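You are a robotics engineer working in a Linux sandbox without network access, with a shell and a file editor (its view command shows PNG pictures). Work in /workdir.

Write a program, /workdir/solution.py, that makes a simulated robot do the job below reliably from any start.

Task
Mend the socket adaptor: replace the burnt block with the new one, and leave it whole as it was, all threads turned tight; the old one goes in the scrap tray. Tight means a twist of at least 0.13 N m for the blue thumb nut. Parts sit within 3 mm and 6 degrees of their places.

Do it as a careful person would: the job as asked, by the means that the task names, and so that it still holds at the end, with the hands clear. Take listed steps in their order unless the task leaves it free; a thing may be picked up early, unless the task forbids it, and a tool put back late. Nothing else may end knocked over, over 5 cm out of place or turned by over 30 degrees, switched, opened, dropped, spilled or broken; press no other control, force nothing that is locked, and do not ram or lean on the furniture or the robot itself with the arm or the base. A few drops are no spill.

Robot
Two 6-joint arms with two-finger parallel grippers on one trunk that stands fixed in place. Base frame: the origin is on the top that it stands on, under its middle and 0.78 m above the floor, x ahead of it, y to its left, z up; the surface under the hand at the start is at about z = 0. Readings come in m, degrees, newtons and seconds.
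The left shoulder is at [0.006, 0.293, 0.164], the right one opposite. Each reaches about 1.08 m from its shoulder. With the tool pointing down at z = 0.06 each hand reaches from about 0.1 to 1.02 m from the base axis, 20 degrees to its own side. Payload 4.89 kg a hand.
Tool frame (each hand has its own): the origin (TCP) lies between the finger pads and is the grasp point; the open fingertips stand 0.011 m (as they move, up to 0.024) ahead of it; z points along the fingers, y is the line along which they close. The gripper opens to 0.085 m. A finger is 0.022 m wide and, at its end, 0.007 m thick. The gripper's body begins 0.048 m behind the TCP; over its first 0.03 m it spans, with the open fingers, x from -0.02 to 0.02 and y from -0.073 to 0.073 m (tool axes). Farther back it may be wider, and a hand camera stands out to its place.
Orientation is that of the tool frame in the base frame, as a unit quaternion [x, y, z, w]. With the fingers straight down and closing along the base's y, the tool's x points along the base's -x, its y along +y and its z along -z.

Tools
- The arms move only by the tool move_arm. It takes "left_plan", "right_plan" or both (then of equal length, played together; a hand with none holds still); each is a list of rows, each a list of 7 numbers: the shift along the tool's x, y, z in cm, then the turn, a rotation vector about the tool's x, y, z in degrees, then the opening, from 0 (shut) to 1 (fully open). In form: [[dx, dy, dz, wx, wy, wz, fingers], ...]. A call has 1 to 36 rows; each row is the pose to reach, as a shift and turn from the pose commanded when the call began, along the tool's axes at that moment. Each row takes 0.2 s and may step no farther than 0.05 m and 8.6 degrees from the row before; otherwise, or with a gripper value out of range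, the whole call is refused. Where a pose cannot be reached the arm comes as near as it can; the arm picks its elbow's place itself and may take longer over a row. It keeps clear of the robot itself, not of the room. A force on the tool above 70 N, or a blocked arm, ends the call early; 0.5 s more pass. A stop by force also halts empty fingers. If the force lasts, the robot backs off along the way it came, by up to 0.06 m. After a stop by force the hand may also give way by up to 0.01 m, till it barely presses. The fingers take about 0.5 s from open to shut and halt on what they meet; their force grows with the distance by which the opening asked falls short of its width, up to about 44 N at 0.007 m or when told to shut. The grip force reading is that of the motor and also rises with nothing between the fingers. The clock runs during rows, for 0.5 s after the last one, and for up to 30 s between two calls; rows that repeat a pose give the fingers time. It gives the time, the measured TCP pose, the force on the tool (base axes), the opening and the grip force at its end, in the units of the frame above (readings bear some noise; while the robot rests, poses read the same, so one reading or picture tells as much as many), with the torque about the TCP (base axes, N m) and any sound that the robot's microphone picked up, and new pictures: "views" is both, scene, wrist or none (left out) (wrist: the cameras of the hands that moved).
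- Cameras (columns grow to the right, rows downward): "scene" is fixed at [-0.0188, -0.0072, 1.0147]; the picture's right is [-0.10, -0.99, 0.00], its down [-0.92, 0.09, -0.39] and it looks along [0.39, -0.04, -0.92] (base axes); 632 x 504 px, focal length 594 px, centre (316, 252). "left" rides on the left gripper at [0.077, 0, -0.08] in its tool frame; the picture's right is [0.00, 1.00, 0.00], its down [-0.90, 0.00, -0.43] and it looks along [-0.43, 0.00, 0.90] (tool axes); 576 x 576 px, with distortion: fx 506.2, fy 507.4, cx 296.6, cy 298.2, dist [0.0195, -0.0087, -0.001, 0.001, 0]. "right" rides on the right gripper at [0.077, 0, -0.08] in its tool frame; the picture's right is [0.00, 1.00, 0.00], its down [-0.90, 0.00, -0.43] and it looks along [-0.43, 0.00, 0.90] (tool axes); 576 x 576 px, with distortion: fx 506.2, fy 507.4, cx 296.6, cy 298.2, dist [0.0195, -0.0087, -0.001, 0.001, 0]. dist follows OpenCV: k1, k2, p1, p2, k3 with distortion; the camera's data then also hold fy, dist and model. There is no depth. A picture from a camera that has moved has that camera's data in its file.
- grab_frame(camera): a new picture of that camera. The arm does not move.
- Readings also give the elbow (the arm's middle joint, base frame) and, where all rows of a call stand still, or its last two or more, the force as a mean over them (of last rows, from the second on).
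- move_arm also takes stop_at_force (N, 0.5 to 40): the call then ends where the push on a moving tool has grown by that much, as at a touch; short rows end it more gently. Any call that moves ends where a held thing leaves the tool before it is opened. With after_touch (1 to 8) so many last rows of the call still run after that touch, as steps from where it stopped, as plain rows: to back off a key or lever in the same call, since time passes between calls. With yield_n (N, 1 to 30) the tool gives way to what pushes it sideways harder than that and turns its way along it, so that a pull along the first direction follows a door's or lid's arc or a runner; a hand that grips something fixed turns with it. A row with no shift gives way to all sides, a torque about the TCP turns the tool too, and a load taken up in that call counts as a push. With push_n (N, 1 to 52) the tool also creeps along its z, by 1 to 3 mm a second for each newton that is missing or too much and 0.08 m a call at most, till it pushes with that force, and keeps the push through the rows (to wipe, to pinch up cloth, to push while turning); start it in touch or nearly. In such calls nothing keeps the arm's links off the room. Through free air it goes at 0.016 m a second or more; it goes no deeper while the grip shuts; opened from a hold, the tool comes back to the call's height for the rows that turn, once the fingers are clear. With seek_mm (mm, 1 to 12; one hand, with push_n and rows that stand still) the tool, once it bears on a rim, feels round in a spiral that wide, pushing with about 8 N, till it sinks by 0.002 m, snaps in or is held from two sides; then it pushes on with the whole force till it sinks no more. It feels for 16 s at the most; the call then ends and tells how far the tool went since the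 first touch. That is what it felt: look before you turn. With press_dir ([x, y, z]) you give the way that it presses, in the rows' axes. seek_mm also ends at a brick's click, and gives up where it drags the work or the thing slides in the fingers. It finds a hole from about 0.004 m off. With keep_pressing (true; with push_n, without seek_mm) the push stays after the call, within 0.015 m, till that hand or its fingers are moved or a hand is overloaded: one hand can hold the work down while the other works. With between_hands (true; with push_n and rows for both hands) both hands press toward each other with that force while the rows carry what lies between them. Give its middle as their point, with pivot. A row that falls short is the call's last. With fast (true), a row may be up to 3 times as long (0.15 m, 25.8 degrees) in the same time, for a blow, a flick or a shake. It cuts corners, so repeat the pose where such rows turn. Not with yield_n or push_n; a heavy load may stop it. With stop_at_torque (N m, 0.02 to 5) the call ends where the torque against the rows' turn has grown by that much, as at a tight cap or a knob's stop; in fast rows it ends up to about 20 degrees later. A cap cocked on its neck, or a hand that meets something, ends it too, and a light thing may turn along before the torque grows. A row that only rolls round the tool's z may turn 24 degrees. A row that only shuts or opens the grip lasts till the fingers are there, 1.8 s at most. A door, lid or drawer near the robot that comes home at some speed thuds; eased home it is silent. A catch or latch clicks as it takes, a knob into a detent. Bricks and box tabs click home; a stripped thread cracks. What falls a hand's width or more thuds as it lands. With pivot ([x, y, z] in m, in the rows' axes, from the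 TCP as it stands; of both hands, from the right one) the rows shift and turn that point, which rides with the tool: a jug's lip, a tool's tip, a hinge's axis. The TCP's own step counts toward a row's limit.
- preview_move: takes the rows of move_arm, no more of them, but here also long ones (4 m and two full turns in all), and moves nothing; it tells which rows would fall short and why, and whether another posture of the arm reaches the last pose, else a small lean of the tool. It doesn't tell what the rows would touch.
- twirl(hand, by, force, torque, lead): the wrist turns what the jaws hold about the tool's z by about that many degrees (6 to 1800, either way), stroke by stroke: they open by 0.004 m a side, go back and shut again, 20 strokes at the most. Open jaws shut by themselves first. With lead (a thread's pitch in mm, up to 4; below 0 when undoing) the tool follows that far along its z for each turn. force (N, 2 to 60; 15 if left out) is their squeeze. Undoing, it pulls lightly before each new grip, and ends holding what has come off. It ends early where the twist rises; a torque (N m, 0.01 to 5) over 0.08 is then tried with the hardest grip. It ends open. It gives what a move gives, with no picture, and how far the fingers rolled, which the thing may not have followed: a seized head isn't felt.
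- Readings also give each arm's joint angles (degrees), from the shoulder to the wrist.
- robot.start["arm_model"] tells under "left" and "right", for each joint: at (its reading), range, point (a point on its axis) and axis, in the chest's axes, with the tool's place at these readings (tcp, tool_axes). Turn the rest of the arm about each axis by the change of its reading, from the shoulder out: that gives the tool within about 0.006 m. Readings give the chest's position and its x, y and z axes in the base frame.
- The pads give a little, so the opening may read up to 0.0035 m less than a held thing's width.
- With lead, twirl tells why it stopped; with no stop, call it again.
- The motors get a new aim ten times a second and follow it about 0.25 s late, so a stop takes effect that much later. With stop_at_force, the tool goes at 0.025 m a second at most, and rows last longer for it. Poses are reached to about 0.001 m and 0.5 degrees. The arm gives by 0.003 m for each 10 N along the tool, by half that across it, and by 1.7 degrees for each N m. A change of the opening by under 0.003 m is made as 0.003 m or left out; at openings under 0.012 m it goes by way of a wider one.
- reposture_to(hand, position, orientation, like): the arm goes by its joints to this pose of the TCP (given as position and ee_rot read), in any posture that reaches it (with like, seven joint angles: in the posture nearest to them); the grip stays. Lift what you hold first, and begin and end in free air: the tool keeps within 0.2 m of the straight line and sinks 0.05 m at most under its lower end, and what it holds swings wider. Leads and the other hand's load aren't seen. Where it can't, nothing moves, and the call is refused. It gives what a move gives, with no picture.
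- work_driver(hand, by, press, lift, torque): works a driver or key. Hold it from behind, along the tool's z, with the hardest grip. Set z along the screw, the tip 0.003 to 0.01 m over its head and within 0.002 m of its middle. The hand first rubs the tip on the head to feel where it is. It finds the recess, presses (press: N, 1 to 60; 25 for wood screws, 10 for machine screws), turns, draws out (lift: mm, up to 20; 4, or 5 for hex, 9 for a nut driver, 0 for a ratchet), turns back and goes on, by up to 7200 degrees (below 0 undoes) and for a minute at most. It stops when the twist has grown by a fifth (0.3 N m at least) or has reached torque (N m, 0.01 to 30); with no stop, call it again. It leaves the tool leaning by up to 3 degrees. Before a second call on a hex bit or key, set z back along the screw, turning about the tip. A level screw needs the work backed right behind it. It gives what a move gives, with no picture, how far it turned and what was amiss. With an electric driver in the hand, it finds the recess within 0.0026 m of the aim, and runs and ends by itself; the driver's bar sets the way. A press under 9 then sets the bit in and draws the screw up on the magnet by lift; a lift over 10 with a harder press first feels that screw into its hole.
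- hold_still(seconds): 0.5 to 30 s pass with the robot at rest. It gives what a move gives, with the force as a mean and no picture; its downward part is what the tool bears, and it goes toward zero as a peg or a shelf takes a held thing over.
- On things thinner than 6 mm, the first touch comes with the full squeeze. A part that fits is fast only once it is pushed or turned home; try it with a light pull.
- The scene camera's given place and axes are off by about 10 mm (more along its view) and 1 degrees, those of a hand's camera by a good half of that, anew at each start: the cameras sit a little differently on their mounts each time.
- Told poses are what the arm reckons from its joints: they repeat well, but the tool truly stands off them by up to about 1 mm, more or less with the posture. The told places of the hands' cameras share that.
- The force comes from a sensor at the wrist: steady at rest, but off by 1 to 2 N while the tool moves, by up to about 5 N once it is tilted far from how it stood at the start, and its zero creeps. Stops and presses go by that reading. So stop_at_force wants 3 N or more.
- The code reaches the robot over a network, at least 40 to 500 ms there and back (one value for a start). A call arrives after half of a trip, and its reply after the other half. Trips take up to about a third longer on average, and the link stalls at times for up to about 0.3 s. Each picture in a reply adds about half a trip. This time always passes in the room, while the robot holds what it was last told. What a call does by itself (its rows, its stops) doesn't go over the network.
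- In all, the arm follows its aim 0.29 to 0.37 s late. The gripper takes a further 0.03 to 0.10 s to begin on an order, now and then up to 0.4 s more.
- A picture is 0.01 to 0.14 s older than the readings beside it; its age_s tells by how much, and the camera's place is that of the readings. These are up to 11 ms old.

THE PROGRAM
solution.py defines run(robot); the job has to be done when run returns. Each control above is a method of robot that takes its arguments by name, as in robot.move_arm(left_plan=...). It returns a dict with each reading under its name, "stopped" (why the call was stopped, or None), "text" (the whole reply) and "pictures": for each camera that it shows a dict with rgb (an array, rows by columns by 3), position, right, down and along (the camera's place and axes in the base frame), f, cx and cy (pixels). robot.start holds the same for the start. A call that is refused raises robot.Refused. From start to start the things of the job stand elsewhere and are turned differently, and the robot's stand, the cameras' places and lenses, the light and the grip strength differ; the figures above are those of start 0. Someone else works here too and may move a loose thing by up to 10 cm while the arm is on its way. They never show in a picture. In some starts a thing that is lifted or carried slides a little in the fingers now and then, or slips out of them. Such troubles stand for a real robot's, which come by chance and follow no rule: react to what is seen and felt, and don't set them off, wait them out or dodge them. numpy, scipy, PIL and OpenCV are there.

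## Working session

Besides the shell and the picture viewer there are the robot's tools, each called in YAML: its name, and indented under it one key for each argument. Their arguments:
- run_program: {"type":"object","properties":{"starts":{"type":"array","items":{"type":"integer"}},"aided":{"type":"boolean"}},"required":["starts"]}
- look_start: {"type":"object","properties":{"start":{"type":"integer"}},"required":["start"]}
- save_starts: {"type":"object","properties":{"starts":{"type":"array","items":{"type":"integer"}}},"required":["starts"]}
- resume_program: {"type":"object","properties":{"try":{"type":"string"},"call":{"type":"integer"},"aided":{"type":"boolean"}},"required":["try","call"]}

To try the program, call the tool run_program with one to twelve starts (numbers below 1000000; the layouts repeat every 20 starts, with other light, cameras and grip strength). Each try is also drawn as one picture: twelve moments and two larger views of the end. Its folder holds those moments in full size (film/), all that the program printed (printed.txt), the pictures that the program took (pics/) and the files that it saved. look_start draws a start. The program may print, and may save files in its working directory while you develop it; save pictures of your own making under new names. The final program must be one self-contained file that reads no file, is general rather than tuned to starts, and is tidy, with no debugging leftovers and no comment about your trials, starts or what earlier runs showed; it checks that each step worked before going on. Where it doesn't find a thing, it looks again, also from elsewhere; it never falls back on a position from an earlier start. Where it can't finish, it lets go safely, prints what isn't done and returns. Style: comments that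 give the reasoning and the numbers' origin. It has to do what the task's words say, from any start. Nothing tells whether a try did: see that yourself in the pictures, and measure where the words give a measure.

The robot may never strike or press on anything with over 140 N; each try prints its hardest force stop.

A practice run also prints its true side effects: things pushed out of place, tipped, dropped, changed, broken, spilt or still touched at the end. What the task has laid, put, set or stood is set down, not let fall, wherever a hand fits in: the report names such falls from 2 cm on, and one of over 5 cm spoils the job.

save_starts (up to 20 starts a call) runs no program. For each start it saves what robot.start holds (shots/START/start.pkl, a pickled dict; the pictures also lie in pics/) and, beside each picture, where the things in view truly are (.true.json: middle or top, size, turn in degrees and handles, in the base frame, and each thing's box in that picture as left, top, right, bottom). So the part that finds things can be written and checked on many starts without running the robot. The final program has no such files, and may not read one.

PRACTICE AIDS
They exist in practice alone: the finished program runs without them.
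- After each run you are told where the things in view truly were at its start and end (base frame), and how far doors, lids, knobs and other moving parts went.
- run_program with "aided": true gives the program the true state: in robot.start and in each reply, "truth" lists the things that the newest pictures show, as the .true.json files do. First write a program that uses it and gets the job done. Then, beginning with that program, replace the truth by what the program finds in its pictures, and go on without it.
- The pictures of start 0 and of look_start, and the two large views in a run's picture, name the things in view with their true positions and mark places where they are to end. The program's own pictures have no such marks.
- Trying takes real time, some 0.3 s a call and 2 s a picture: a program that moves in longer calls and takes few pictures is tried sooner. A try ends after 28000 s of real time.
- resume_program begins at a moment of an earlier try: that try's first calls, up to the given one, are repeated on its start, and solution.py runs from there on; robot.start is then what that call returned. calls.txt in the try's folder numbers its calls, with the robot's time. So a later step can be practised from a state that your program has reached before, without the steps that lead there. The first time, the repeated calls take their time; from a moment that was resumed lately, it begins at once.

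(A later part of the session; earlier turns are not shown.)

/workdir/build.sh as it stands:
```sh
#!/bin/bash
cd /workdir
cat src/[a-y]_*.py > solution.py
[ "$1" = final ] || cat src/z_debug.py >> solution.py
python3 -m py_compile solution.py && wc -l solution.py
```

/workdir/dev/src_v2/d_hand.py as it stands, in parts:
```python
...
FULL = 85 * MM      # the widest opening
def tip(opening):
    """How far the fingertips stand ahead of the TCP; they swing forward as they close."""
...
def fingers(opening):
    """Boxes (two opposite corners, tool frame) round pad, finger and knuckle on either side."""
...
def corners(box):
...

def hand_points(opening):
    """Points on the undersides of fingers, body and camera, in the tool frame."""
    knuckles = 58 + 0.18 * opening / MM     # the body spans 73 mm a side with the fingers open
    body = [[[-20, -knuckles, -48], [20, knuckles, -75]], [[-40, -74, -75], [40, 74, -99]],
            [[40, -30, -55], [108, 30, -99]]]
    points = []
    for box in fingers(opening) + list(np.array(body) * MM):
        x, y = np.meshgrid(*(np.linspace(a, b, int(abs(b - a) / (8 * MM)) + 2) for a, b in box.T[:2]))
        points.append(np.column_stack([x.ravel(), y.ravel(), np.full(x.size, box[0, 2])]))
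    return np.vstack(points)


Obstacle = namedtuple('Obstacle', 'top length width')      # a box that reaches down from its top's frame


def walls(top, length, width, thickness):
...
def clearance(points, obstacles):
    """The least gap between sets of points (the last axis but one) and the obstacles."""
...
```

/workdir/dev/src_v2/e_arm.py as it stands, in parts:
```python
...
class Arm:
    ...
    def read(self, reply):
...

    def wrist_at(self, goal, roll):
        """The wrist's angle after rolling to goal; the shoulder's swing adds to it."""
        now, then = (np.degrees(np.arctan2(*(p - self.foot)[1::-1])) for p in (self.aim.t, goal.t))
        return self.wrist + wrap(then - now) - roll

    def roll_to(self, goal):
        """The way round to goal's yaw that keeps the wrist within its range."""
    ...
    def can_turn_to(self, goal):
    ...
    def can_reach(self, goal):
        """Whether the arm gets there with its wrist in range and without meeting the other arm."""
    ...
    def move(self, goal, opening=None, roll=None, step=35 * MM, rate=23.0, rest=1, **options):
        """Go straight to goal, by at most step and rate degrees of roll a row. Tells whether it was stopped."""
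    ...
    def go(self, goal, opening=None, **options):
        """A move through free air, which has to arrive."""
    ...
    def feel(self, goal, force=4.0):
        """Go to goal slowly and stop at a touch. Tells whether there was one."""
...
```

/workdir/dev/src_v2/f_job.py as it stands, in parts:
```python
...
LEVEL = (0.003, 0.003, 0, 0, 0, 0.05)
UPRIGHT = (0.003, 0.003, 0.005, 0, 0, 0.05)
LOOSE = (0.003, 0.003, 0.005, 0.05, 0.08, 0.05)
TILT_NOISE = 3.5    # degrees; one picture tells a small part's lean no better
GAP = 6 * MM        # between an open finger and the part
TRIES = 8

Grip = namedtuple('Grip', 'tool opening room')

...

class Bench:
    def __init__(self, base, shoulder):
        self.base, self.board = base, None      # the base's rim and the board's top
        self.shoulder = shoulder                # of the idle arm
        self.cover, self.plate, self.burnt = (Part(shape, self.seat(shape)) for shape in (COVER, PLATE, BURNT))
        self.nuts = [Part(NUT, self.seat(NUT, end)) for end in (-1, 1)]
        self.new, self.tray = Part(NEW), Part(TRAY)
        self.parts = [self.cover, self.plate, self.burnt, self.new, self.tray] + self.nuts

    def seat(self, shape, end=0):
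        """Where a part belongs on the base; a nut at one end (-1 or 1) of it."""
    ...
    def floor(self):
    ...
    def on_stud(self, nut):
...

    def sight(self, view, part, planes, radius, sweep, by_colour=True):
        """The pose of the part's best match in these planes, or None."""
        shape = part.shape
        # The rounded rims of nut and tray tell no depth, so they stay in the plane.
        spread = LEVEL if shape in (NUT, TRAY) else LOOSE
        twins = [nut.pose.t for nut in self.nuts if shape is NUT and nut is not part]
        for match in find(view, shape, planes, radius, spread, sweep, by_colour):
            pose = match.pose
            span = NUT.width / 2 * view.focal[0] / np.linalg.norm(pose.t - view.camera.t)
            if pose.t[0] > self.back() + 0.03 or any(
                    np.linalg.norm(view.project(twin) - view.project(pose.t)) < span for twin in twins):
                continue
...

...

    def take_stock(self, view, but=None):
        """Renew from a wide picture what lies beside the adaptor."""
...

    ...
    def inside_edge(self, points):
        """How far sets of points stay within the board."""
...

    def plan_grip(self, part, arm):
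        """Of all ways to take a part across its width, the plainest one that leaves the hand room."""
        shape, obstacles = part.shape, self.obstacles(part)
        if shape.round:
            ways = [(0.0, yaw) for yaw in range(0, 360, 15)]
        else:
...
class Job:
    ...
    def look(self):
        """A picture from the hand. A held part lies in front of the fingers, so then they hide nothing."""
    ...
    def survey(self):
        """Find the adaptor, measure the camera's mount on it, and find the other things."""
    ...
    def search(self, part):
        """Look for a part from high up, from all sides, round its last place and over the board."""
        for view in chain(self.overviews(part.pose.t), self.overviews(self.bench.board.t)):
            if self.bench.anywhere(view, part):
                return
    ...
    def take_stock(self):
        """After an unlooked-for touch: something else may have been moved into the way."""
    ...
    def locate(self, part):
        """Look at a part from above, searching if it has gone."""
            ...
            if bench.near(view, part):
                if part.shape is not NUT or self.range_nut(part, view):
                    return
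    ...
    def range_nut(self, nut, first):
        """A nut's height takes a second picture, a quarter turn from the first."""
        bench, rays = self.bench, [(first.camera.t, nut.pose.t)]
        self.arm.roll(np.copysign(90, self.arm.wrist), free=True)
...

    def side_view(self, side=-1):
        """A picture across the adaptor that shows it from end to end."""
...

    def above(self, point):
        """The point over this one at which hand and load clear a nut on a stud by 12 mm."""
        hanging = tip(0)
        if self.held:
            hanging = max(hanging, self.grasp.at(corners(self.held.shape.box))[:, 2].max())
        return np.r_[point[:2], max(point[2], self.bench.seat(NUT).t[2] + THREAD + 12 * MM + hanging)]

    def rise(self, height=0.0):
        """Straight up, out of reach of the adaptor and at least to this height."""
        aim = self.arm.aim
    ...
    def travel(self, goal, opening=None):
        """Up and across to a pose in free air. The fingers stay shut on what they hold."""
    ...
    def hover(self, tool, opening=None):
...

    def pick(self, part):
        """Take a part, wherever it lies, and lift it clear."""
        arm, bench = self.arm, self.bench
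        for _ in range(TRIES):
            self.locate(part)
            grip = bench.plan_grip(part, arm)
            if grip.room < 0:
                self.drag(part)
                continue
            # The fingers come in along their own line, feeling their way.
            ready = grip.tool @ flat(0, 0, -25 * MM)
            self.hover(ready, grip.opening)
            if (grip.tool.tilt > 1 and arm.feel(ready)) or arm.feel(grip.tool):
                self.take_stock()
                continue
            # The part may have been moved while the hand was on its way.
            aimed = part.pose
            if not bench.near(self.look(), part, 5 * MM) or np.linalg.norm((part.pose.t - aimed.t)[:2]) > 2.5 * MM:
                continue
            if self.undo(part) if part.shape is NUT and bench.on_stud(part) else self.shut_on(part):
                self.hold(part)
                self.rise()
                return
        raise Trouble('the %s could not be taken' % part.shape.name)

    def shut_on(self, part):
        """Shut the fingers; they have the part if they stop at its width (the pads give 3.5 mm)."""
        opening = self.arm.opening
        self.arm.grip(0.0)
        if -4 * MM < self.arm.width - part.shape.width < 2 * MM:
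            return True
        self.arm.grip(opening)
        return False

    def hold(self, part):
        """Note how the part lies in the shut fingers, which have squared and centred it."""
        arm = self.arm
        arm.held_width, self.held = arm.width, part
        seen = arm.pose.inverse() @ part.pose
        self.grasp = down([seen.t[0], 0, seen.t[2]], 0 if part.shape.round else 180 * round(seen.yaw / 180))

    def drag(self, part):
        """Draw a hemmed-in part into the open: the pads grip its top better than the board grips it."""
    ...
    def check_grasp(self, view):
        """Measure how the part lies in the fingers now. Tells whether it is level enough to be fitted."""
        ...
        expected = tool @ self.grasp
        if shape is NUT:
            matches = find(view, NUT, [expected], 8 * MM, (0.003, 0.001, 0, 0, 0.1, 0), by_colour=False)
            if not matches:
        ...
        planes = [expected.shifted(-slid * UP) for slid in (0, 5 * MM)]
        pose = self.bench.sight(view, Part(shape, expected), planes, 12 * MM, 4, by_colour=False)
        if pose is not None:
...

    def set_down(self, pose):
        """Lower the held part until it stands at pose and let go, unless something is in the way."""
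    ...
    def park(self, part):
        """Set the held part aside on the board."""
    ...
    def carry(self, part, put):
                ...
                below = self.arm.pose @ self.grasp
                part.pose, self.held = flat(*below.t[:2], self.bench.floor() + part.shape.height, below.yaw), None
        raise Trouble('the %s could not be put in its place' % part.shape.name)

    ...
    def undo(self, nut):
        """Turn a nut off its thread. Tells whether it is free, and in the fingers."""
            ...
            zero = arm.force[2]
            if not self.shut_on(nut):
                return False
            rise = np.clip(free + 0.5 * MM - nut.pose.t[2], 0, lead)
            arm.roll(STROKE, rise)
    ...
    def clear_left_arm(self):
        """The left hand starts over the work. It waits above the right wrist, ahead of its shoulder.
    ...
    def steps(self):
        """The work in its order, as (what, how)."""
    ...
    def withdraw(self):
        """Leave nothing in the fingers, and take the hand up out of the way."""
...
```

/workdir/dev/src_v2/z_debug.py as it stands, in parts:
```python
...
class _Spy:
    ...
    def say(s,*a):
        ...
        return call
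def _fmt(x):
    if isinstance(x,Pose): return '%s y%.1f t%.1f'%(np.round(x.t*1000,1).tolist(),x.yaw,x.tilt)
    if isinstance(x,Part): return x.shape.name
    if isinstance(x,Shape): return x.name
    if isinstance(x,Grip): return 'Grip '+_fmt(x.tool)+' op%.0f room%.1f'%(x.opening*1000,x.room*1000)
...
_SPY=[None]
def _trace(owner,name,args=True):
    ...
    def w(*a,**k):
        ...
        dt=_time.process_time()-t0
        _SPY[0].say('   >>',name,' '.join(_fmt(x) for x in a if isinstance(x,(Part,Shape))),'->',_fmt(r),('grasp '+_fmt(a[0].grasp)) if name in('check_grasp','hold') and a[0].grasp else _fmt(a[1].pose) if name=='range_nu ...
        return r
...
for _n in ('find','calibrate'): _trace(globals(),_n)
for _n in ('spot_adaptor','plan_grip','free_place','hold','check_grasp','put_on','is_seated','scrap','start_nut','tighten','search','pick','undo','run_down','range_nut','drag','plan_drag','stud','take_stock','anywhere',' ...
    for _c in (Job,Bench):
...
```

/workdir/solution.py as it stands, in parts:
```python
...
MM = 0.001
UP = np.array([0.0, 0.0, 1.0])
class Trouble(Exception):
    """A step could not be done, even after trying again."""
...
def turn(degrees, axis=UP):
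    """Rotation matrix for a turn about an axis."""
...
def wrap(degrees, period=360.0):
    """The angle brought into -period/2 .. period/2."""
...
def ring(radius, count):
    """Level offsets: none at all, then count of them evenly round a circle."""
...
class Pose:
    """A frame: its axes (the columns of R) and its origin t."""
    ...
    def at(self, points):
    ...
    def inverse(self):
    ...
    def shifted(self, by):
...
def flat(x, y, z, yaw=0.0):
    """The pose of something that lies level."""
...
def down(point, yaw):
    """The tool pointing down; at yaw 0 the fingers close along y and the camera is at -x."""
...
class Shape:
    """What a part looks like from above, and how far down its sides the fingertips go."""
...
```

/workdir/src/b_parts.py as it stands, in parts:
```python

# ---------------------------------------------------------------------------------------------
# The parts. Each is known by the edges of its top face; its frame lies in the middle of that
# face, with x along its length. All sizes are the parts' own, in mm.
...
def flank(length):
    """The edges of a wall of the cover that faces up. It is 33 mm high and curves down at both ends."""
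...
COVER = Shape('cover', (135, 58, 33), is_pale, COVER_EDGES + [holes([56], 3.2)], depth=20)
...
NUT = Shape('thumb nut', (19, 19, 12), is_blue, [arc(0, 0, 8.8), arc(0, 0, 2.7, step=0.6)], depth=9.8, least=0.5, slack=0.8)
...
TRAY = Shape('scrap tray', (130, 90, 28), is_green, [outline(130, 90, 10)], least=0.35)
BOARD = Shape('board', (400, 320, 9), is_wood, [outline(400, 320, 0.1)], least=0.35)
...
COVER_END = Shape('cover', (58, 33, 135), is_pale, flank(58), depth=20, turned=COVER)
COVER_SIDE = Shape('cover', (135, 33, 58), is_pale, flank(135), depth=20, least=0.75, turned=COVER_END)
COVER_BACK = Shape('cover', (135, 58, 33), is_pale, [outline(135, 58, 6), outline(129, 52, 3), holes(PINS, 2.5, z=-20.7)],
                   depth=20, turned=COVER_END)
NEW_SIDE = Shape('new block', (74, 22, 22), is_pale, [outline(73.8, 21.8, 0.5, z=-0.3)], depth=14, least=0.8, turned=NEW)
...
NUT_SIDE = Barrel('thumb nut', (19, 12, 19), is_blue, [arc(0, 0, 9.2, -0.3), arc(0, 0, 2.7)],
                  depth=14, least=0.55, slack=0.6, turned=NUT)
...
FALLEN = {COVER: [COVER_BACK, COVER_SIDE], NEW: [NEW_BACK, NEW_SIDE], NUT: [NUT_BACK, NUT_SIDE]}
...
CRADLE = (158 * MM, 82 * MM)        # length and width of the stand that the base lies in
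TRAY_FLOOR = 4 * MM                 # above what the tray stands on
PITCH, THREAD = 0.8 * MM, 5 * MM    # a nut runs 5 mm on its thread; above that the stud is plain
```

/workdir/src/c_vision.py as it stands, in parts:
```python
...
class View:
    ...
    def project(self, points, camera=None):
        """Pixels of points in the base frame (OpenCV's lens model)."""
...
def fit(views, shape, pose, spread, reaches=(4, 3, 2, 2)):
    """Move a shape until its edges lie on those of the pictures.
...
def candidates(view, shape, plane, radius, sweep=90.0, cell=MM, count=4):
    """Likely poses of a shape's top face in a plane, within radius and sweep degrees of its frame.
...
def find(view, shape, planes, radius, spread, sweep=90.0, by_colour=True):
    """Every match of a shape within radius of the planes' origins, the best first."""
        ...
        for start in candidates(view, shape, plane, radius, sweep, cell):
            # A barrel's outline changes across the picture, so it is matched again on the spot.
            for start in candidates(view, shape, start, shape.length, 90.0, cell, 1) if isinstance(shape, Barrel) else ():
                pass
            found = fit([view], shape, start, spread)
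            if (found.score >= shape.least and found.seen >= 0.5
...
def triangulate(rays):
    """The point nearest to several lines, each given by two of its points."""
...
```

```bash
cd /workdir && python3 - <<'E'
def sub(path,pairs):
    s=open(path).read()
    for a,b in pairs:
        assert s.count(a)==1,(path,s.count(a),a[:60])
        s=s.replace(a,b)
    open(path,'w').write(s)

sub('src/c_vision.py',[('''            # A barrel's outline changes across the picture, so it is matched again on the spot.
            for start in candidates(view, shape, start, shape.length, 90.0, cell, 1) if isinstance(shape, Barrel) else ():
                pass
''','''            if isinstance(shape, Barrel):       # its outline changes across the picture
                start = next(iter(candidates(view, shape, start, shape.length, 90.0, cell, count=1)), start)
''')])

sub('src/d_hand.py',[('''    """Points on the undersides of fingers, body and camera, in the tool frame."""
    knuckles = 58 + 0.18 * opening / MM     # the body spans 73 mm a side with the fingers open
    body = [[[-20, -knuckles, -48], [20, knuckles, -75]], [[-40, -74, -75], [40, 74, -99]],
            [[40, -30, -55], [108, 30, -99]]]
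    points = []
    for box in fingers(opening) + list(np.array(body) * MM):
        x, y = np.meshgrid(*(np.linspace(a, b, int(abs(b - a) / (8 * MM)) + 2) for a, b in box.T[:2]))
        points.append(np.column_stack([x.ravel(), y.ravel(), np.full(x.size, box[0, 2])]))
    return np.vstack(points)
''','''    """Points on the undersides of fingers, body and camera, in the tool frame.

    With flanks, also on those sides of them and of the wrist that come low when the hand leans.
    """
    knuckles = 58 + 0.18 * opening / MM     # the body spans 73 mm a side with the fingers open
    body = [[[-20, -knuckles, -48], [20, knuckles, -75]], [[-40, -74, -75], [40, 74, -99]],
            [[40, -30, -55], [108, 30, -99]]] + flanks * [[[-50, -50, -99], [50, 50, -300]]]
    points = []
    for box in fingers(opening) + list(np.array(body) * MM):
        x, y, z = np.meshgrid(*(np.linspace(a, b, int(abs(b - a) / (8 * MM)) + 2) for a, b in box.T))
        outside = (z == box[0, 2]) | (flanks & np.isin(x, box[:, 0]))
        points.append(np.column_stack([x[outside], y[outside], z[outside]]))
    return np.vstack(points)
'''),('def hand_points(opening):','def hand_points(opening, flanks=False):')])

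sub('src/e_arm.py',[('''    def wrist_at(self, goal, roll):
        """The wrist's angle after rolling to goal; the shoulder's swing adds to it."""
        now, then = (np.degrees(np.arctan2(*(p - self.foot)[1::-1])) for p in (self.aim.t, goal.t))
        return self.wrist + wrap(then - now) - roll
''','''    def bearing(self, point):
        return np.degrees(np.arctan2(*(point - self.foot)[1::-1]))

    def wrist_at(self, goal, roll):
        """The wrist's angle after rolling to goal; the shoulder's swing adds to it."""
        return self.wrist + wrap(self.bearing(goal.t) - self.bearing(self.aim.t)) - roll
''')])

sub('src/b_parts.py',[('''TRAY_FLOOR = 4 * MM ''','''WELL = 10 * MM                      # how deep the cover's two sockets are
TRAY_FLOOR = 4 * MM ''')])

s=open('src/f_job.py').read()
def between(a,b):
    i=s.index(a); return s[i:s.index(b,i)]
sub('src/f_job.py',[
(between("Grip = namedtuple","class Bench"),'''Grip = namedtuple('Grip', 'tool opening room usable')
Quarter = namedtuple('Quarter', 'start end span after')     # the tool's two poses, and the part's new one


class Part:
    """A loose thing: where it was last seen, and the shape that it showed."""

    def __init__(self, kind, pose=None):
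        self.kind, self.shape, self.pose = kind, kind, pose
        self.may_have_fallen = False

    def shapes(self):
        """All that it may show now."""
        others = [self.kind] + FALLEN.get(self.kind, []) if self.may_have_fallen else []
        return [self.shape] + [shape for shape in others if shape is not self.shape]


'''),
(between("    def sight(self","    def take_stock(self, view"),'''    def mistaken(self, view, part, shape, pose):
        """Whether a match is something else: the leaflet's drawing, the part's twin, or the open base."""
        twins = [other.pose for other in self.parts
                 if other is not part and other.pose and other.kind.length == part.kind.length]
        span = shape.width / 2 * view.focal[0] / np.linalg.norm(pose.t - view.camera.t)
        return pose.t[0] > self.back() + 0.03 or any(
            np.linalg.norm(view.project(twin.t) - view.project(pose.t)) < span
            for twin in twins + [self.base] * (shape is COVER_BACK))

    def sight(self, view, part, shapes, planes, radius, sweep, by_colour):
        """Whether the part shows one of these shapes in one of these planes; its pose is then renewed."""
        # The rounded rims of nut and tray tell no depth, so they stay in the plane.
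        spread = LEVEL if part.kind in (NUT, TRAY) else LOOSE
        matches = []
        for shape in shapes:
            tops = [plane.shifted((shape.height - part.shape.height) * UP) for plane in planes]
            # A plain outline also fits a face with more on it, so the most edges seen beyond chance win.
            matches += [((match.score - 0.5) * len(match.pairs[0][0]), shape, match.pose)
                        for match in find(view, shape, tops, radius, spread, sweep, by_colour)
                        if not self.mistaken(view, part, shape, match.pose)]
        if not matches:
            return False
        _, part.shape, pose = max(matches, key=lambda match: match[0])
        if spread is LOOSE and pose.tilt < TILT_NOISE:
            pose = fit([view], part.shape, flat(*pose.t, pose.yaw), UPRIGHT, reaches=(3, 2, 2)).pose
        # Both ends look alike. The nearer reading is kept, so that a part goes back as it was.
        before = part.pose or self.base
        part.pose = pose if pose.R[:, 0] @ before.R[:, 0] >= 0 else pose @ flat(0, 0, 0, 180)
        return True

    def near(self, view, part, radius=12 * MM, same_size=False):
        """Whether the picture shows the part about where it was."""
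        shapes = [shape for shape in part.shapes() if not same_size or shape.height == part.shape.height]
        # Close to the hand a part may be shaded or mirror grey, so its colour is not asked for.
        return self.sight(view, part, shapes, [part.pose], radius, 90 if part.may_have_fallen else 10, False)

    def anywhere(self, view, part):
        """Whether the picture shows the part at all, on the bench or on top of the adaptor."""
        camera, height = view.camera, part.shape.height
        ahead = camera.R[:, 2] * (camera.t[2] - self.floor() - height) / -camera.R[2, 2]
        # The picture spans 60 degrees and is slanted, so its middle lies beyond the optical axis.
        middle = flat(*(camera.t + ahead * [1.1, 1.1, 1]))
        if self.sight(view, part, part.shapes(), [middle], 0.72 * np.linalg.norm(ahead), 90, True):
            return True
        planes = [self.base.shifted((z + height) * UP) for z in np.arange(-10, 50, 11) * MM]
        return part is not self.tray and self.sight(view, part, part.shapes(), planes, 0.09, 90, True)

'''),
(between("    def plan_grip(self","# ---------------------------------------------------------------------------------------------\n# The job"),'''    @staticmethod
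    def ways_to_grip(part):
        """The tool's poses for taking a part across its width, each with its distance from the middle."""
        shape = part.shape
        if shape.round:
            ways = [(0.0, yaw) for yaw in range(0, 360, 15)]
        else:
            ways = [(share * shape.length, yaw) for share in (0, 0.15, -0.15, 0.3, -0.3) for yaw in (0, 180)]
        return [(part.pose @ down([shift, 0, tip(shape.width) - shape.depth], yaw), abs(shift)) for shift, yaw in ways]

    def plan_grip(self, part, arm):
        """The plainest grip that leaves the hand room, or else one that gets at least the part's top."""
        shape, obstacles, grips = part.shape, self.obstacles(part), []
        for tool, shift in self.ways_to_grip(part):
            for gap in (GAP, GAP / 2) if arm.can_turn_to(tool) else ():
                opening = shape.width + 2 * gap
                room, at_top = (clearance((tool @ flat(0, 0, -back)).at(hand_points(opening)), obstacles)
                                for back in (0, shape.depth - MM))
                # Room counts up to 8 mm; each millimetre of it is worth 20 mm of grip off the middle.
                merit = min(room, 8 * MM) - shift / 20 - (GAP - gap) / 2 - 1e-6 * abs(arm.roll_to(tool))
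                grips.append((room > 0, at_top > 0, merit, Grip(tool, opening, room, at_top > 0)))
        for *_, grip in sorted(grips, key=lambda entry: entry[:3], reverse=True):
            if arm.can_reach(grip.tool):
                return grip
        raise Trouble('the %s is out of reach' % shape.name)

    def plan_drag(self, part, arm):
        """Where the shut fingertips can press on a hemmed-in part, and a short clear way into the open."""
        shape, obstacles = part.shape, self.obstacles(part)
        tools = [part.pose @ down([share * shape.length, 0, tip(0)], yaw)
                 for share in (0, 0.35, -0.35) for yaw in range(0, 360, 90)]
        tool = max(filter(arm.can_reach, tools), default=tools[0],
                   key=lambda way: min(clearance(way.at(hand_points(0)), obstacles), 4 * MM))
        underside = part.pose.at(shape.underside)
        moving = np.vstack([underside, tool.at(hand_points(0))])
        shifts = np.vstack([ring(distance * MM, 24)[1:] for distance in (20, 40, 70, 110)])[:, None]
        on_the_way = np.min([clearance(moving + shifts * k / 6, obstacles) for k in range(1, 7)], axis=0)
        at_the_end = np.max([clearance(way.at(hand_points(shape.width + 2 * GAP)) + shifts, obstacles)
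                             for way, _ in self.ways_to_grip(part)], axis=0)
        merit = (np.minimum(at_the_end, 8 * MM) + 10 * np.minimum(on_the_way, 0.5 * MM)
                 + np.minimum(self.inside_edge(underside + shifts), 0) - np.linalg.norm(shifts[:, 0], axis=1) / 30)
        return tool, shifts[np.argmax(merit), 0]

    def plan_turn(self, part, pose, arm, spare=0.0):
        """How a fallen part at this pose can be given a quarter turn, or None if it cannot there.

        The fingers take it by an upper edge, and it turns about the line that they close on. That line
        has to point at the arm's foot: leaning sideways, the hand keeps all wrist joints high.
        """
        shape, bearing = part.shape, arm.bearing(pose.t)
        lengthwise = shape.length < FULL
        span, across = (shape.length, shape.width) if lengthwise else (shape.width, shape.length)
        yaw = bearing if shape.round else pose.yaw + (0 if lengthwise else 90)
        if (abs(wrap(yaw - bearing, 180)) > (6 if spare else 12) or pose.tilt > 0.1
                or abs(pose.t[2] - shape.height - self.floor()) > 3 * MM):
            return None
        middle = flat(*pose.t[:2], self.floor() + shape.height / 2, yaw)
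        turned = middle.shifted((across - shape.height) / 2 * UP) @ Pose(turn(90, [1, 0, 0]), np.zeros(3))
        after = flat(*pose.t[:2], self.floor() + across, yaw if shape.turned.length == span else yaw - 90)
        underside, obstacles = after.at(shape.turned.underside), self.obstacles(part)
        # The camera allows 35 degrees of lean to its side, so the other 55 go to the far side.
        for lean, roll in ((55, 90), (35, -90)):
            # Neither corner of a fingertip, 11 mm from its middle, may reach the board before or after.
            cos, sin = np.cos(np.radians(lean)), np.sin(np.radians(lean))
            tips = [0, across / 2 - min(across, 26 * MM) + 11 * MM * cos,
                    shape.height / 2 - min(shape.height - 1.5 * MM, 26 * MM) + 11 * MM * sin]
            hold = Pose(turn(-lean, [1, 0, 0]), tips) @ down(tip(span) * UP, roll)
            tools = middle @ hold, turned @ hold
            hand = hand_points(min(FULL, span + 2 * GAP), flanks=True)
            room = min(clearance(np.vstack([underside] + [tool.at(hand) for tool in tools]), obstacles),
                       self.inside_edge(underside))
            # The wrist's joints are 0.24 m behind the tool, and reach out up to 0.2 m from there.
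            wrist = min((tool.at([0, 0, -0.24]) for tool in tools), key=lambda point: point[2])
            if (room > spare + MM and np.linalg.norm((wrist - self.base.t)[:2]) > 0.25 + spare
                    and all(map(arm.can_reach, tools))):
                return Quarter(*tools, span, after)
        return None

    def free_place(self, part, grasp, arm):
        """A near place on the board for the held part, with room all round, and room to turn a fallen one."""
        shape, obstacles = part.shape, self.obstacles(part, margin=20 * MM)
        x, y = np.meshgrid(*(np.arange(low, high, 0.01) for low, high in BOARD.box.T[:2]))
        places = self.board.at(np.column_stack([x.ravel(), y.ravel(), np.full(x.size, shape.height)]))
        # The hand comes no nearer than 0.18 m to the idle shoulder; 0.1 m more in case the part is moved.
        carry, apart = (np.linalg.norm((places - point)[:, :2], axis=1) for point in (arm.aim.t, self.shoulder))
        cost, ways = carry / 30 + np.maximum(0.28 - apart, 0) / 6, []
        for yaw in self.base.yaw + np.arange(0, 360, 10 if shape.turned else 90):
            lying = flat(0, 0, 0, yaw)
            tool, underside = lying @ grasp.inverse(), lying.at(shape.underside)
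            points = np.vstack([underside, tool.at(hand_points(shape.width + 2 * GAP))])
            room = np.minimum(clearance(places[:, None] + points, obstacles),
                              2 * self.inside_edge(places[:, None] + underside))
            # Room counts up to 25 mm; beyond that, the shortest carry and the least roll win.
            merit = np.minimum(room, 25 * MM) - cost - 2e-5 * abs(arm.roll_to(tool.shifted(self.base.t)))
            ways += [(merit[k], lying.shifted(places[k])) for k in np.flatnonzero(room > -10 * MM)]
        for _, place in sorted(ways, key=lambda way: -way[0]):
            if ((not shape.turned or self.plan_turn(part, place, arm, spare=10 * MM))
                    and arm.can_reach(place @ grasp.inverse())):
                return place
        raise Trouble('there is no free place for the %s' % shape.name)


'''),
('''round its last place and over the board."""
''','''round its last place and over the board."""
        part.may_have_fallen = True
'''),
("                if part.shape is not NUT or self.range_nut(part, view):","                if part.kind is not NUT or self.range_nut(part, view):"),
(between("        bench, rays = self.bench, [(first","    def side_view"),'''        bench, shape, rays = self.bench, nut.shape, [(first.camera.t, nut.pose.t)]
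        self.arm.roll(np.copysign(90, self.arm.wrist), free=True)
        second = self.look()
        if not bench.near(second, nut, radius=20 * MM) or nut.shape.height != shape.height:
            return False
        x, y, z = triangulate(rays + [(second.camera.t, nut.pose.t)])
        # That is good to about a millimetre; the cover, its sockets and the board are known better.
        cover = bench.seat(COVER).t[2]
        for known in np.array([cover, cover - WELL, bench.floor()]) + shape.height:
            z = known if -3 * MM < z - known < 1.5 * MM else z
        nut.pose = flat(x, y, z, nut.pose.yaw)
        return True

'''),
(between("    def above(self","    def rise("),'''    def above(self, point):
        """The point over this one at which hand and load clear every part, and a nut on a stud, by 12 mm."""
        hanging = tip(0)
        if self.held:
            hanging = max(hanging, self.grasp.at(corners(self.held.shape.box))[:, 2].max())
        tops = [part.pose.t[2] for part in self.bench.parts if part.pose and part is not self.held]
        return np.r_[point[:2], max(point[2], max(self.bench.seat(NUT).t[2] + THREAD, *tops) + 12 * MM + hanging)]

'''),
(between("    def pick(self","    def drag("),'''    def pick(self, part):
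        """Take a part, wherever and however it lies, and lift it clear, upright and well in the fingers."""
        for _ in range(2 * TRIES):
            self.locate(part)
            quarter = part.shape.turned and self.bench.plan_turn(part, part.pose, self.arm)
            if quarter:
                self.turn_over(part, quarter)
            elif self.take(part):
                if part.shape is part.kind and tip(part.shape.width) - self.grasp.t[2] > part.shape.depth / 2:
                    return
                self.park(part)
        raise Trouble('the %s could not be taken' % part.shape.name)

    def take(self, part):
        """One try at a part that has just been seen. Tells whether it is lifted."""
        arm, bench = self.arm, self.bench
        grip = bench.plan_grip(part, arm)
        if not grip.usable:
            self.drag(part)
            return False
        # The fingers come in along their own line, feeling their way. Short of room, they go till they touch.
        ready = grip.tool @ flat(0, 0, -25 * MM)
        self.hover(ready, grip.opening)
        if (grip.tool.tilt > 1 and arm.feel(ready)) or arm.feel(grip.tool):
            if np.linalg.norm(arm.pose.t - grip.tool.t) > (part.shape.depth if grip.room < 0 else 2.5 * MM):
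                self.take_stock()
                return False
            arm.move(arm.aim @ flat(0, 0, tip(grip.opening) - tip(part.shape.width)))
        # The part may have been moved while the hand was on its way.
        aimed = part.pose
        if (not bench.near(self.look(), part, 5 * MM, same_size=True)
                or np.linalg.norm((part.pose.t - aimed.t)[:2]) > 2.5 * MM):
            return False
        if not (self.undo(part) if part.shape is NUT and bench.on_stud(part) else self.shut_on(part.shape.width)):
            return False
        # The fingers have squared and centred it.
        seen = arm.pose.inverse() @ part.pose
        self.hold(part, down([seen.t[0], 0, seen.t[2]], 0 if part.shape.round else 180 * round(seen.yaw / 180)))
        self.rise()
        return True

    def shut_on(self, width):
        """Shut the fingers; they have a part if they stop at its width (the pads give 3.5 mm)."""
        opening = self.arm.opening
        self.arm.grip(0.0)
        if -4 * MM < self.arm.width - width < 2 * MM:
            return True
        self.arm.grip(opening)
        return False

    def hold(self, part, grasp):
        self.arm.held_width, self.held, self.grasp = self.arm.width, part, grasp
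        part.may_have_fallen = False

    def turn_over(self, part, quarter):
        """Give a fallen part a quarter turn. Which face that brings up is seen afterwards."""
        arm, (start, end, span, after) = self.arm, quarter
        self.hover(down(start.t, start.yaw), min(FULL, span + 2 * GAP))
        self.hover(start)
        arm.feel(start)
        if arm.pose.t[2] > start.t[2] + 2.5 * MM or not self.shut_on(span):
            return
        self.hold(part, start.inverse() @ part.pose)
        swing = np.hypot(*self.grasp.at(corners(part.shape.box)).T[::2]).max()
        for tool in (start, end):
            arm.go(Pose(tool.R, np.r_[tool.t[:2], self.bench.floor() + swing + 15 * MM]), step=20 * MM)
        arm.feel(end.shifted(-5 * MM * UP), force=3.0)
        self.let_go()
        part.shape, part.pose, part.may_have_fallen = part.shape.turned, after, True
        self.rise()
        self.travel(down(arm.aim.t, arm.aim.yaw))

'''),
('''        if shape is NUT:
            matches = find(view, NUT, [expected]''','''        if shape.round:
            matches = find(view, shape, [expected]'''),
(between("        pose = self.bench.sight(view, Part(shape","    def set_down"),'''        self.held.pose = expected
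        if not self.bench.sight(view, self.held, [shape], planes, 12 * MM, 4, False):
            return False
        self.grasp = tool.inverse() @ self.held.pose
        return self.held.pose.tilt < TILT_NOISE

    def let_go(self):
        arm, part = self.arm, self.held
        part.pose = flat(*arm.pose.at(self.grasp.t), (arm.pose @ self.grasp).yaw)
        span = abs(self.grasp.R[1]).round() @ [part.shape.length, part.shape.width, part.shape.height]
        arm.grip(min(FULL, span + 2 * GAP))
        self.held = None

'''),
('''                part.pose, self.held = flat(*below.t[:2], self.bench.floor() + part.shape.height, below.yaw), None
''','''                part.shape, self.held = part.kind, None
                part.pose = flat(*below.t[:2], self.bench.floor() + part.shape.height, below.yaw)
            part.may_have_fallen = True
'''),
('''            if not self.shut_on(nut):
                return False
            rise''','''            if not self.shut_on(NUT.width):
                return False
            rise'''),
('''            if not self.shut_on(nut):
                return False
            before''','''            if not self.shut_on(NUT.width):
                return False
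            before'''),
])
sub('src/z_debug.py',[("    if isinstance(x,Part): return x.shape.name","    if isinstance(x,Part): return '<'+_nm(x.shape)+' '+(_fmt(x.pose) if x.pose else '')+'>'\n    if isinstance(x,Quarter): return 'Quarter '+_fmt(x.start)+' '+_fmt(x.end)"),
("    if isinstance(x,Shape): return x.name","    if isinstance(x,Shape): return _nm(x)"),
("def _fmt(x):","def _nm(x): return [k for k,v in globals().items() if v is x][0]\ndef _fmt(x):"),
("        _SPY[0].say('   >>',name,","        if name=='plan_turn' and (k or len(a)>4) and not r: return r\n        _SPY[0].say('   >>',name,"),
("'inspect','right'):","'inspect','take','turn_over','plan_turn','near','locate'):"),
("in('find','free_place','plan_grip')","in('find','free_place','plan_grip','plan_drag','anywhere')")])
E
./build.sh; python3 -m pyflakes solution.py 2>&1 | head
```

```text
1519 solution.py
python3.13: No module named pyflakes
```

```bash
cd /workdir && cat > dev/sub.py <<'E'
def sub(path,pairs):
    s=open(path).read()
    for a,b in pairs:
        assert s.count(a)==1,(path,s.count(a),a[:60])
        s=s.replace(a,b)
    open(path,'w').write(s)
def between(path,a,b):
    s=open(path).read(); i=s.index(a); return s[i:s.index(b,i)]
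J='/workdir/src/f_job.py'
E
python3 - <<'E'
exec(open('/workdir/dev/sub.py').read())
sub(J,[("span = shape.width / 2 * view.focal[0]","span = 0.6 * part.kind.width * view.focal[0]"),
('''        # Close to the hand a part may be shaded or mirror grey, so its colour is not asked for.
        return self.sight(view, part, shapes, [part.pose], radius, 90 if part.may_have_fallen else 10, False)
''','''        # Close to the hand a pale part may be shaded and a nut's top mirrors grey.
        by_colour = part.kind.colour not in (is_pale, is_blue)
        return self.sight(view, part, shapes, [part.pose], radius, 90 if part.may_have_fallen else 10, by_colour)
'''),
("or pose.tilt > 0.1\n","or pose.tilt > 2 * TILT_NOISE\n")])
E
cat > dev/exp_stage.py <<'E'

# ---- staged tumbles (development only) ----
import copy as _copy, random as _rnd
def _truth(job,key):
    return ' '.join('%s t%d;'%(np.round(np.array(t['centre'])*1000).astype(int).tolist(),t['tilt']) for t in _SPY[0].truth or [] if key in t['name'] and 'centre' in t)
def _stage(job,part,turned,fake=None):
    global FAKE
    FAKE=fake or _copy.copy(part.shape); FAKE.turned=turned; part.shape=FAKE; part.may_have_fallen=False
    for _ in range(5):
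        job.locate(part); q=job.bench.plan_turn(part,part.pose,job.arm)
        if q:
            job.turn_over(part,q)
            if part.shape is turned: return
        elif job.take(part): job.park(part)
    raise Trouble('staging failed')
_to=Job.turn_over
def _to2(self,part,q):
    a=_nm(part.shape); _to(self,part,q); print('  turn',a,'->',_nm(part.shape),'call',_SPY[0].n)
Job.turn_over=_to2
def _exp(robot):
    _rnd.seed()
    job=Job(robot); job.clear_left_arm(); job.survey(); b=job.bench; steps=job.steps()
    def recover(part,key):
        part.may_have_fallen=True
        job.carry(part,job.park); job.locate(part); print('recovered',_nm(part.shape),_truth(job,key),'call',_SPY[0].n)
    def well():
        job.pick(b.nuts[0]); off=turn(_rnd.uniform(0,360))@[_rnd.uniform(0,7)*MM,0,0]
        job.hover(flat(*b.cover.pose.at([-0.022,0,0.002]+off),0)@job.grasp.inverse()); job.check_grasp(job.look())
        job.arm.feel(flat(*b.cover.pose.at([-0.022,0,0.0]+off),0)@job.grasp.inverse(),force=3.0); job.let_go(); job.rise()
        b.nuts[0].pose=flat(*b.cover.pose.at([-0.022,0,0.002]+off)); print('well off',np.round(off*1000,1))
        recover(b.nuts[0],'nut')
    def nut():
        if b.on_stud(b.nuts[0]): steps[0][1]()
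        _stage(job,b.nuts[0],NUT_SIDE); recover(b.nuts[0],'nut')
    def new(): _stage(job,b.new,NEW_SIDE); recover(b.new,'new b')
    def off():
        for k in (0,1):
            if b.on_stud(b.nuts[k]): steps[k][1]()
        if b.cover.pose.t[2]>0.08 and b.cover.shape is COVER: steps[2][1]()
    def cover(): off(); _stage(job,b.cover,COVER_END); recover(b.cover,'cover')
    def coverside():
        off(); _stage(job,b.cover,COVER_END)
        b.cover.pose=b.cover.pose@flat(0,0,0,90); f=Shape('cover',(33,58,135),is_pale,[np.hstack([r[:,[1,0,2]],r[:,[4,3,5]]]) for r in flank(58)],depth=20)
        _stage(job,b.cover,COVER_SIDE,f); recover(b.cover,'cover')
    def rest():
        off()
        for what,how in steps[3:]: how()
        print('job done')
    for name in TESTS:
        try: locals()[name]()
        except (Trouble,Slipped) as e:
            print('TROUBLE',name,repr(e),'call',_SPY[0].n); job.withdraw()
    job.withdraw()
_run=_exp
E
./build.sh && (cat dev/exp_stage.py; echo "TESTS=['well','nut','new','cover']") >> solution.py
```

```text
1520 solution.py
```

run_program:
  starts: [121,122]
  aided: true

```text
start 121: the program ran to its end; ended at 962 s after 658 calls; force stops 1, the hardest at 70 N; side effects: adaptor shell tipped; adaptor shell was pushed out of place; picture: runs/020_start121/film.png
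truly, at the start (base frame, m): new block middle [0.315, -0.145, 0.02], turned -90.0 degrees; socket adaptor cover middle [0.335, 0.04, 0.079], turned -90.0 degrees; blue thumb nut middle [0.335, 0.096, 0.102], turned -90.0 degrees; blue thumb nut middle [0.335, -0.016, 0.102], turned -90.0 degrees; scrap tray top [0.42, -0.145, 0.013], turned -90.0 degrees; leaflet middle [0.63, 0.15, 0.133], turned -90.0 degrees; spray head middle [0.624, -0.415, 0.111], turned 152.0 degrees; heat dial middle [0.674, -0.214, 0.101], turned to 0.0 degrees (shut 0.0, open 270.0); spray trigger middle [0.657, -0.433, 0.162], turned to -0.0 degrees (shut 0.0, open 20.0); red iron middle [0.692, -0.171, 0.129], turned 150.0 degrees; scrap tray middle [0.42, -0.145, 0.023], turned -90.0 degrees; purple spray bottle middle [0.621, -0.414, 0.081], turned 152.0 degrees; socket adaptor base middle [0.335, 0.04, 0.06], turned -90.0 degrees; socket repair board middle [0.345, -0.02, 0.028], turned -90.0 degrees; iron cord middle [0.855, 0.067, 0.079]
truly, at the end (base frame, m): new block middle [0.316, -0.12, 0.02], turned -92.0 degrees; socket adaptor cover middle [0.178, 0.062, 0.037], turned 165.0 degrees; blue thumb nut middle [0.238, 0.069, 0.044], turned 165.0 degrees; blue thumb nut middle [0.225, -0.169, 0.015], turned 22.0 degrees; scrap tray top [0.421, -0.124, 0.013], turned -91.0 degrees; socket adaptor base middle [0.173, 0.043, 0.036], turned 165.0 degrees; socket repair board middle [0.348, 0.01, 0.028], turned -91.0 degrees; scrap tray middle [0.421, -0.124, 0.023], turned -91.0 degrees
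truly, parts that move: heat dial turns from 0 (shut) to 270 (open) degrees: 0 at the start, 0 to 0 on the way, 0 at the end; spray trigger turns from 0 (shut) to 20 (open) degrees: -0 at the start, -0 to -0 on the way, -0 at the end
well off [0.3 0.6 0. ]
recovered NUT [341, 127, 102] t0; [215, 41, 15] t0; call 242
  turn FAKE -> NUT_SIDE call 270
  turn NUT_SIDE -> NUT call 284
  turn NUT_BACK -> NUT_SIDE call 298
  turn NUT_SIDE -> NUT call 312
recovered NUT [341, 127, 102] t0; [225, -169, 15] t0; call 330
TROUBLE new Trouble('there is no free place for the new block') call 339
TROUBLE cover Trouble('the cover could not be taken') call 527
calls 527 clock 961.5 wall 1927 began 02:35:20

start 122: the program ran to its end; ended at 896 s after 526 calls; force stops 0; side effects: none; picture: runs/020_start122/film.png
truly, at the start (base frame, m): new block middle [0.315, -0.145, 0.02], turned -90.0 degrees; socket adaptor cover middle [0.335, 0.04, 0.079], turned -90.0 degrees; blue thumb nut middle [0.335, 0.096, 0.102], turned -90.0 degrees; blue thumb nut middle [0.335, -0.016, 0.102], turned -90.0 degrees; scrap tray top [0.42, -0.145, 0.013], turned -90.0 degrees; leaflet middle [0.63, 0.15, 0.133], turned -90.0 degrees; spray head middle [0.624, -0.415, 0.111], turned 152.0 degrees; heat dial middle [0.674, -0.214, 0.101], turned to 0.0 degrees (shut 0.0, open 270.0); red iron middle [0.692, -0.171, 0.129], turned 150.0 degrees; scrap tray middle [0.42, -0.145, 0.023], turned -90.0 degrees; purple spray bottle middle [0.621, -0.414, 0.081], turned 152.0 degrees; socket adaptor base middle [0.335, 0.04, 0.06], turned -90.0 degrees; iron cord middle [0.855, 0.067, 0.079]
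truly, at the end (base frame, m): red guard plate middle [0.335, 0.041, 0.079], turned -90.0 degrees; socket adaptor cover middle [0.465, 0.03, 0.026], turned -90.0 degrees; blue thumb nut middle [0.474, 0.017, 0.038], turned -156.0 degrees; burnt block middle [0.336, 0.041, 0.064], turned -90.0 degrees; socket adaptor base middle [0.336, 0.041, 0.06], turned -90.0 degrees; leaflet middle [0.63, 0.15, 0.133], turned -90.0 degrees; socket repair board middle [0.345, -0.02, 0.028], turned -90.0 degrees; heat dial middle [0.674, -0.214, 0.101], turned to 0.0 degrees (shut 0.0, open 270.0); red iron middle [0.692, -0.171, 0.129], turned 150.0 degrees
truly, parts that move: heat dial turns from 0 (shut) to 270 (open) degrees: 0 at the start, 0 to 0 on the way, 0 at the end
well off [-1.8 -1.3  0. ]
TROUBLE well Trouble('the thumb nut could not be taken') call 240
TROUBLE nut Trouble('staging failed') call 295
  turn FAKE -> NEW_SIDE call 320
  turn NEW_SIDE -> NEW call 332
  turn NEW_BACK -> NEW_SIDE call 344
  turn NEW_SIDE -> NEW call 356
recovered NEW [233, -169, 20] t0; call 370
TROUBLE cover Trouble('there is no free place for the cover') call 433
calls 436 clock 896.2 wall 1901 began 02:35:20
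```

```bash
cd /workdir && f=runs/020_start121/log.txt; grep -n '[0-9]s)' $f | grep -v 'find ' | cut -c1-170 | head -20; echo; grep -n 'STOP' $f | grep -v touch | cut -c1-330
```

```text
32:   >> anywhere <NEW [312.1, -143.9, 33.5] y90.0 t3.8> -> True  (1.5s)
550:   >> free_place <FAKE [214.2, 40.5, 21.2] y-0.3 t0.0> -> [223.6, -169.7, 21.2] y-0.3 t0.0  (10.7s)
792:   >> anywhere <FAKE [316.4, -120.0, 31.3] y88.4 t0.0> -> False  (3.2s)
818:   >> anywhere <FAKE [316.4, -120.0, 31.3] y88.4 t0.0> -> False  (3.3s)
842:   >> anywhere <FAKE [316.4, -120.0, 31.3] y88.4 t0.0> -> False  (3.2s)
866:   >> anywhere <FAKE [316.4, -120.0, 31.3] y88.4 t0.0> -> False  (3.2s)
890:   >> anywhere <FAKE [316.4, -120.0, 31.3] y88.4 t0.0> -> False  (3.2s)
916:   >> anywhere <COVER [334.7, 39.8, 96.2] y89.7 t0.0> -> False  (13.8s)
923:   >> anywhere <COVER_SIDE [176.0, 62.7, 62.9] y164.5 t5.7> -> True  (3.1s)

363:174 258s [647] move 1  [326.4, 43.5, 123.0] y-0.3 t0.3 w0.0 F [0.3, 0.3, -0.4] Mz 0.0 j7 45.9 STOP row 1 force on the tool passed its limit at 70 N (the readings are from after the stop) ['stops so far: 1, the hardest at 70 N']
```

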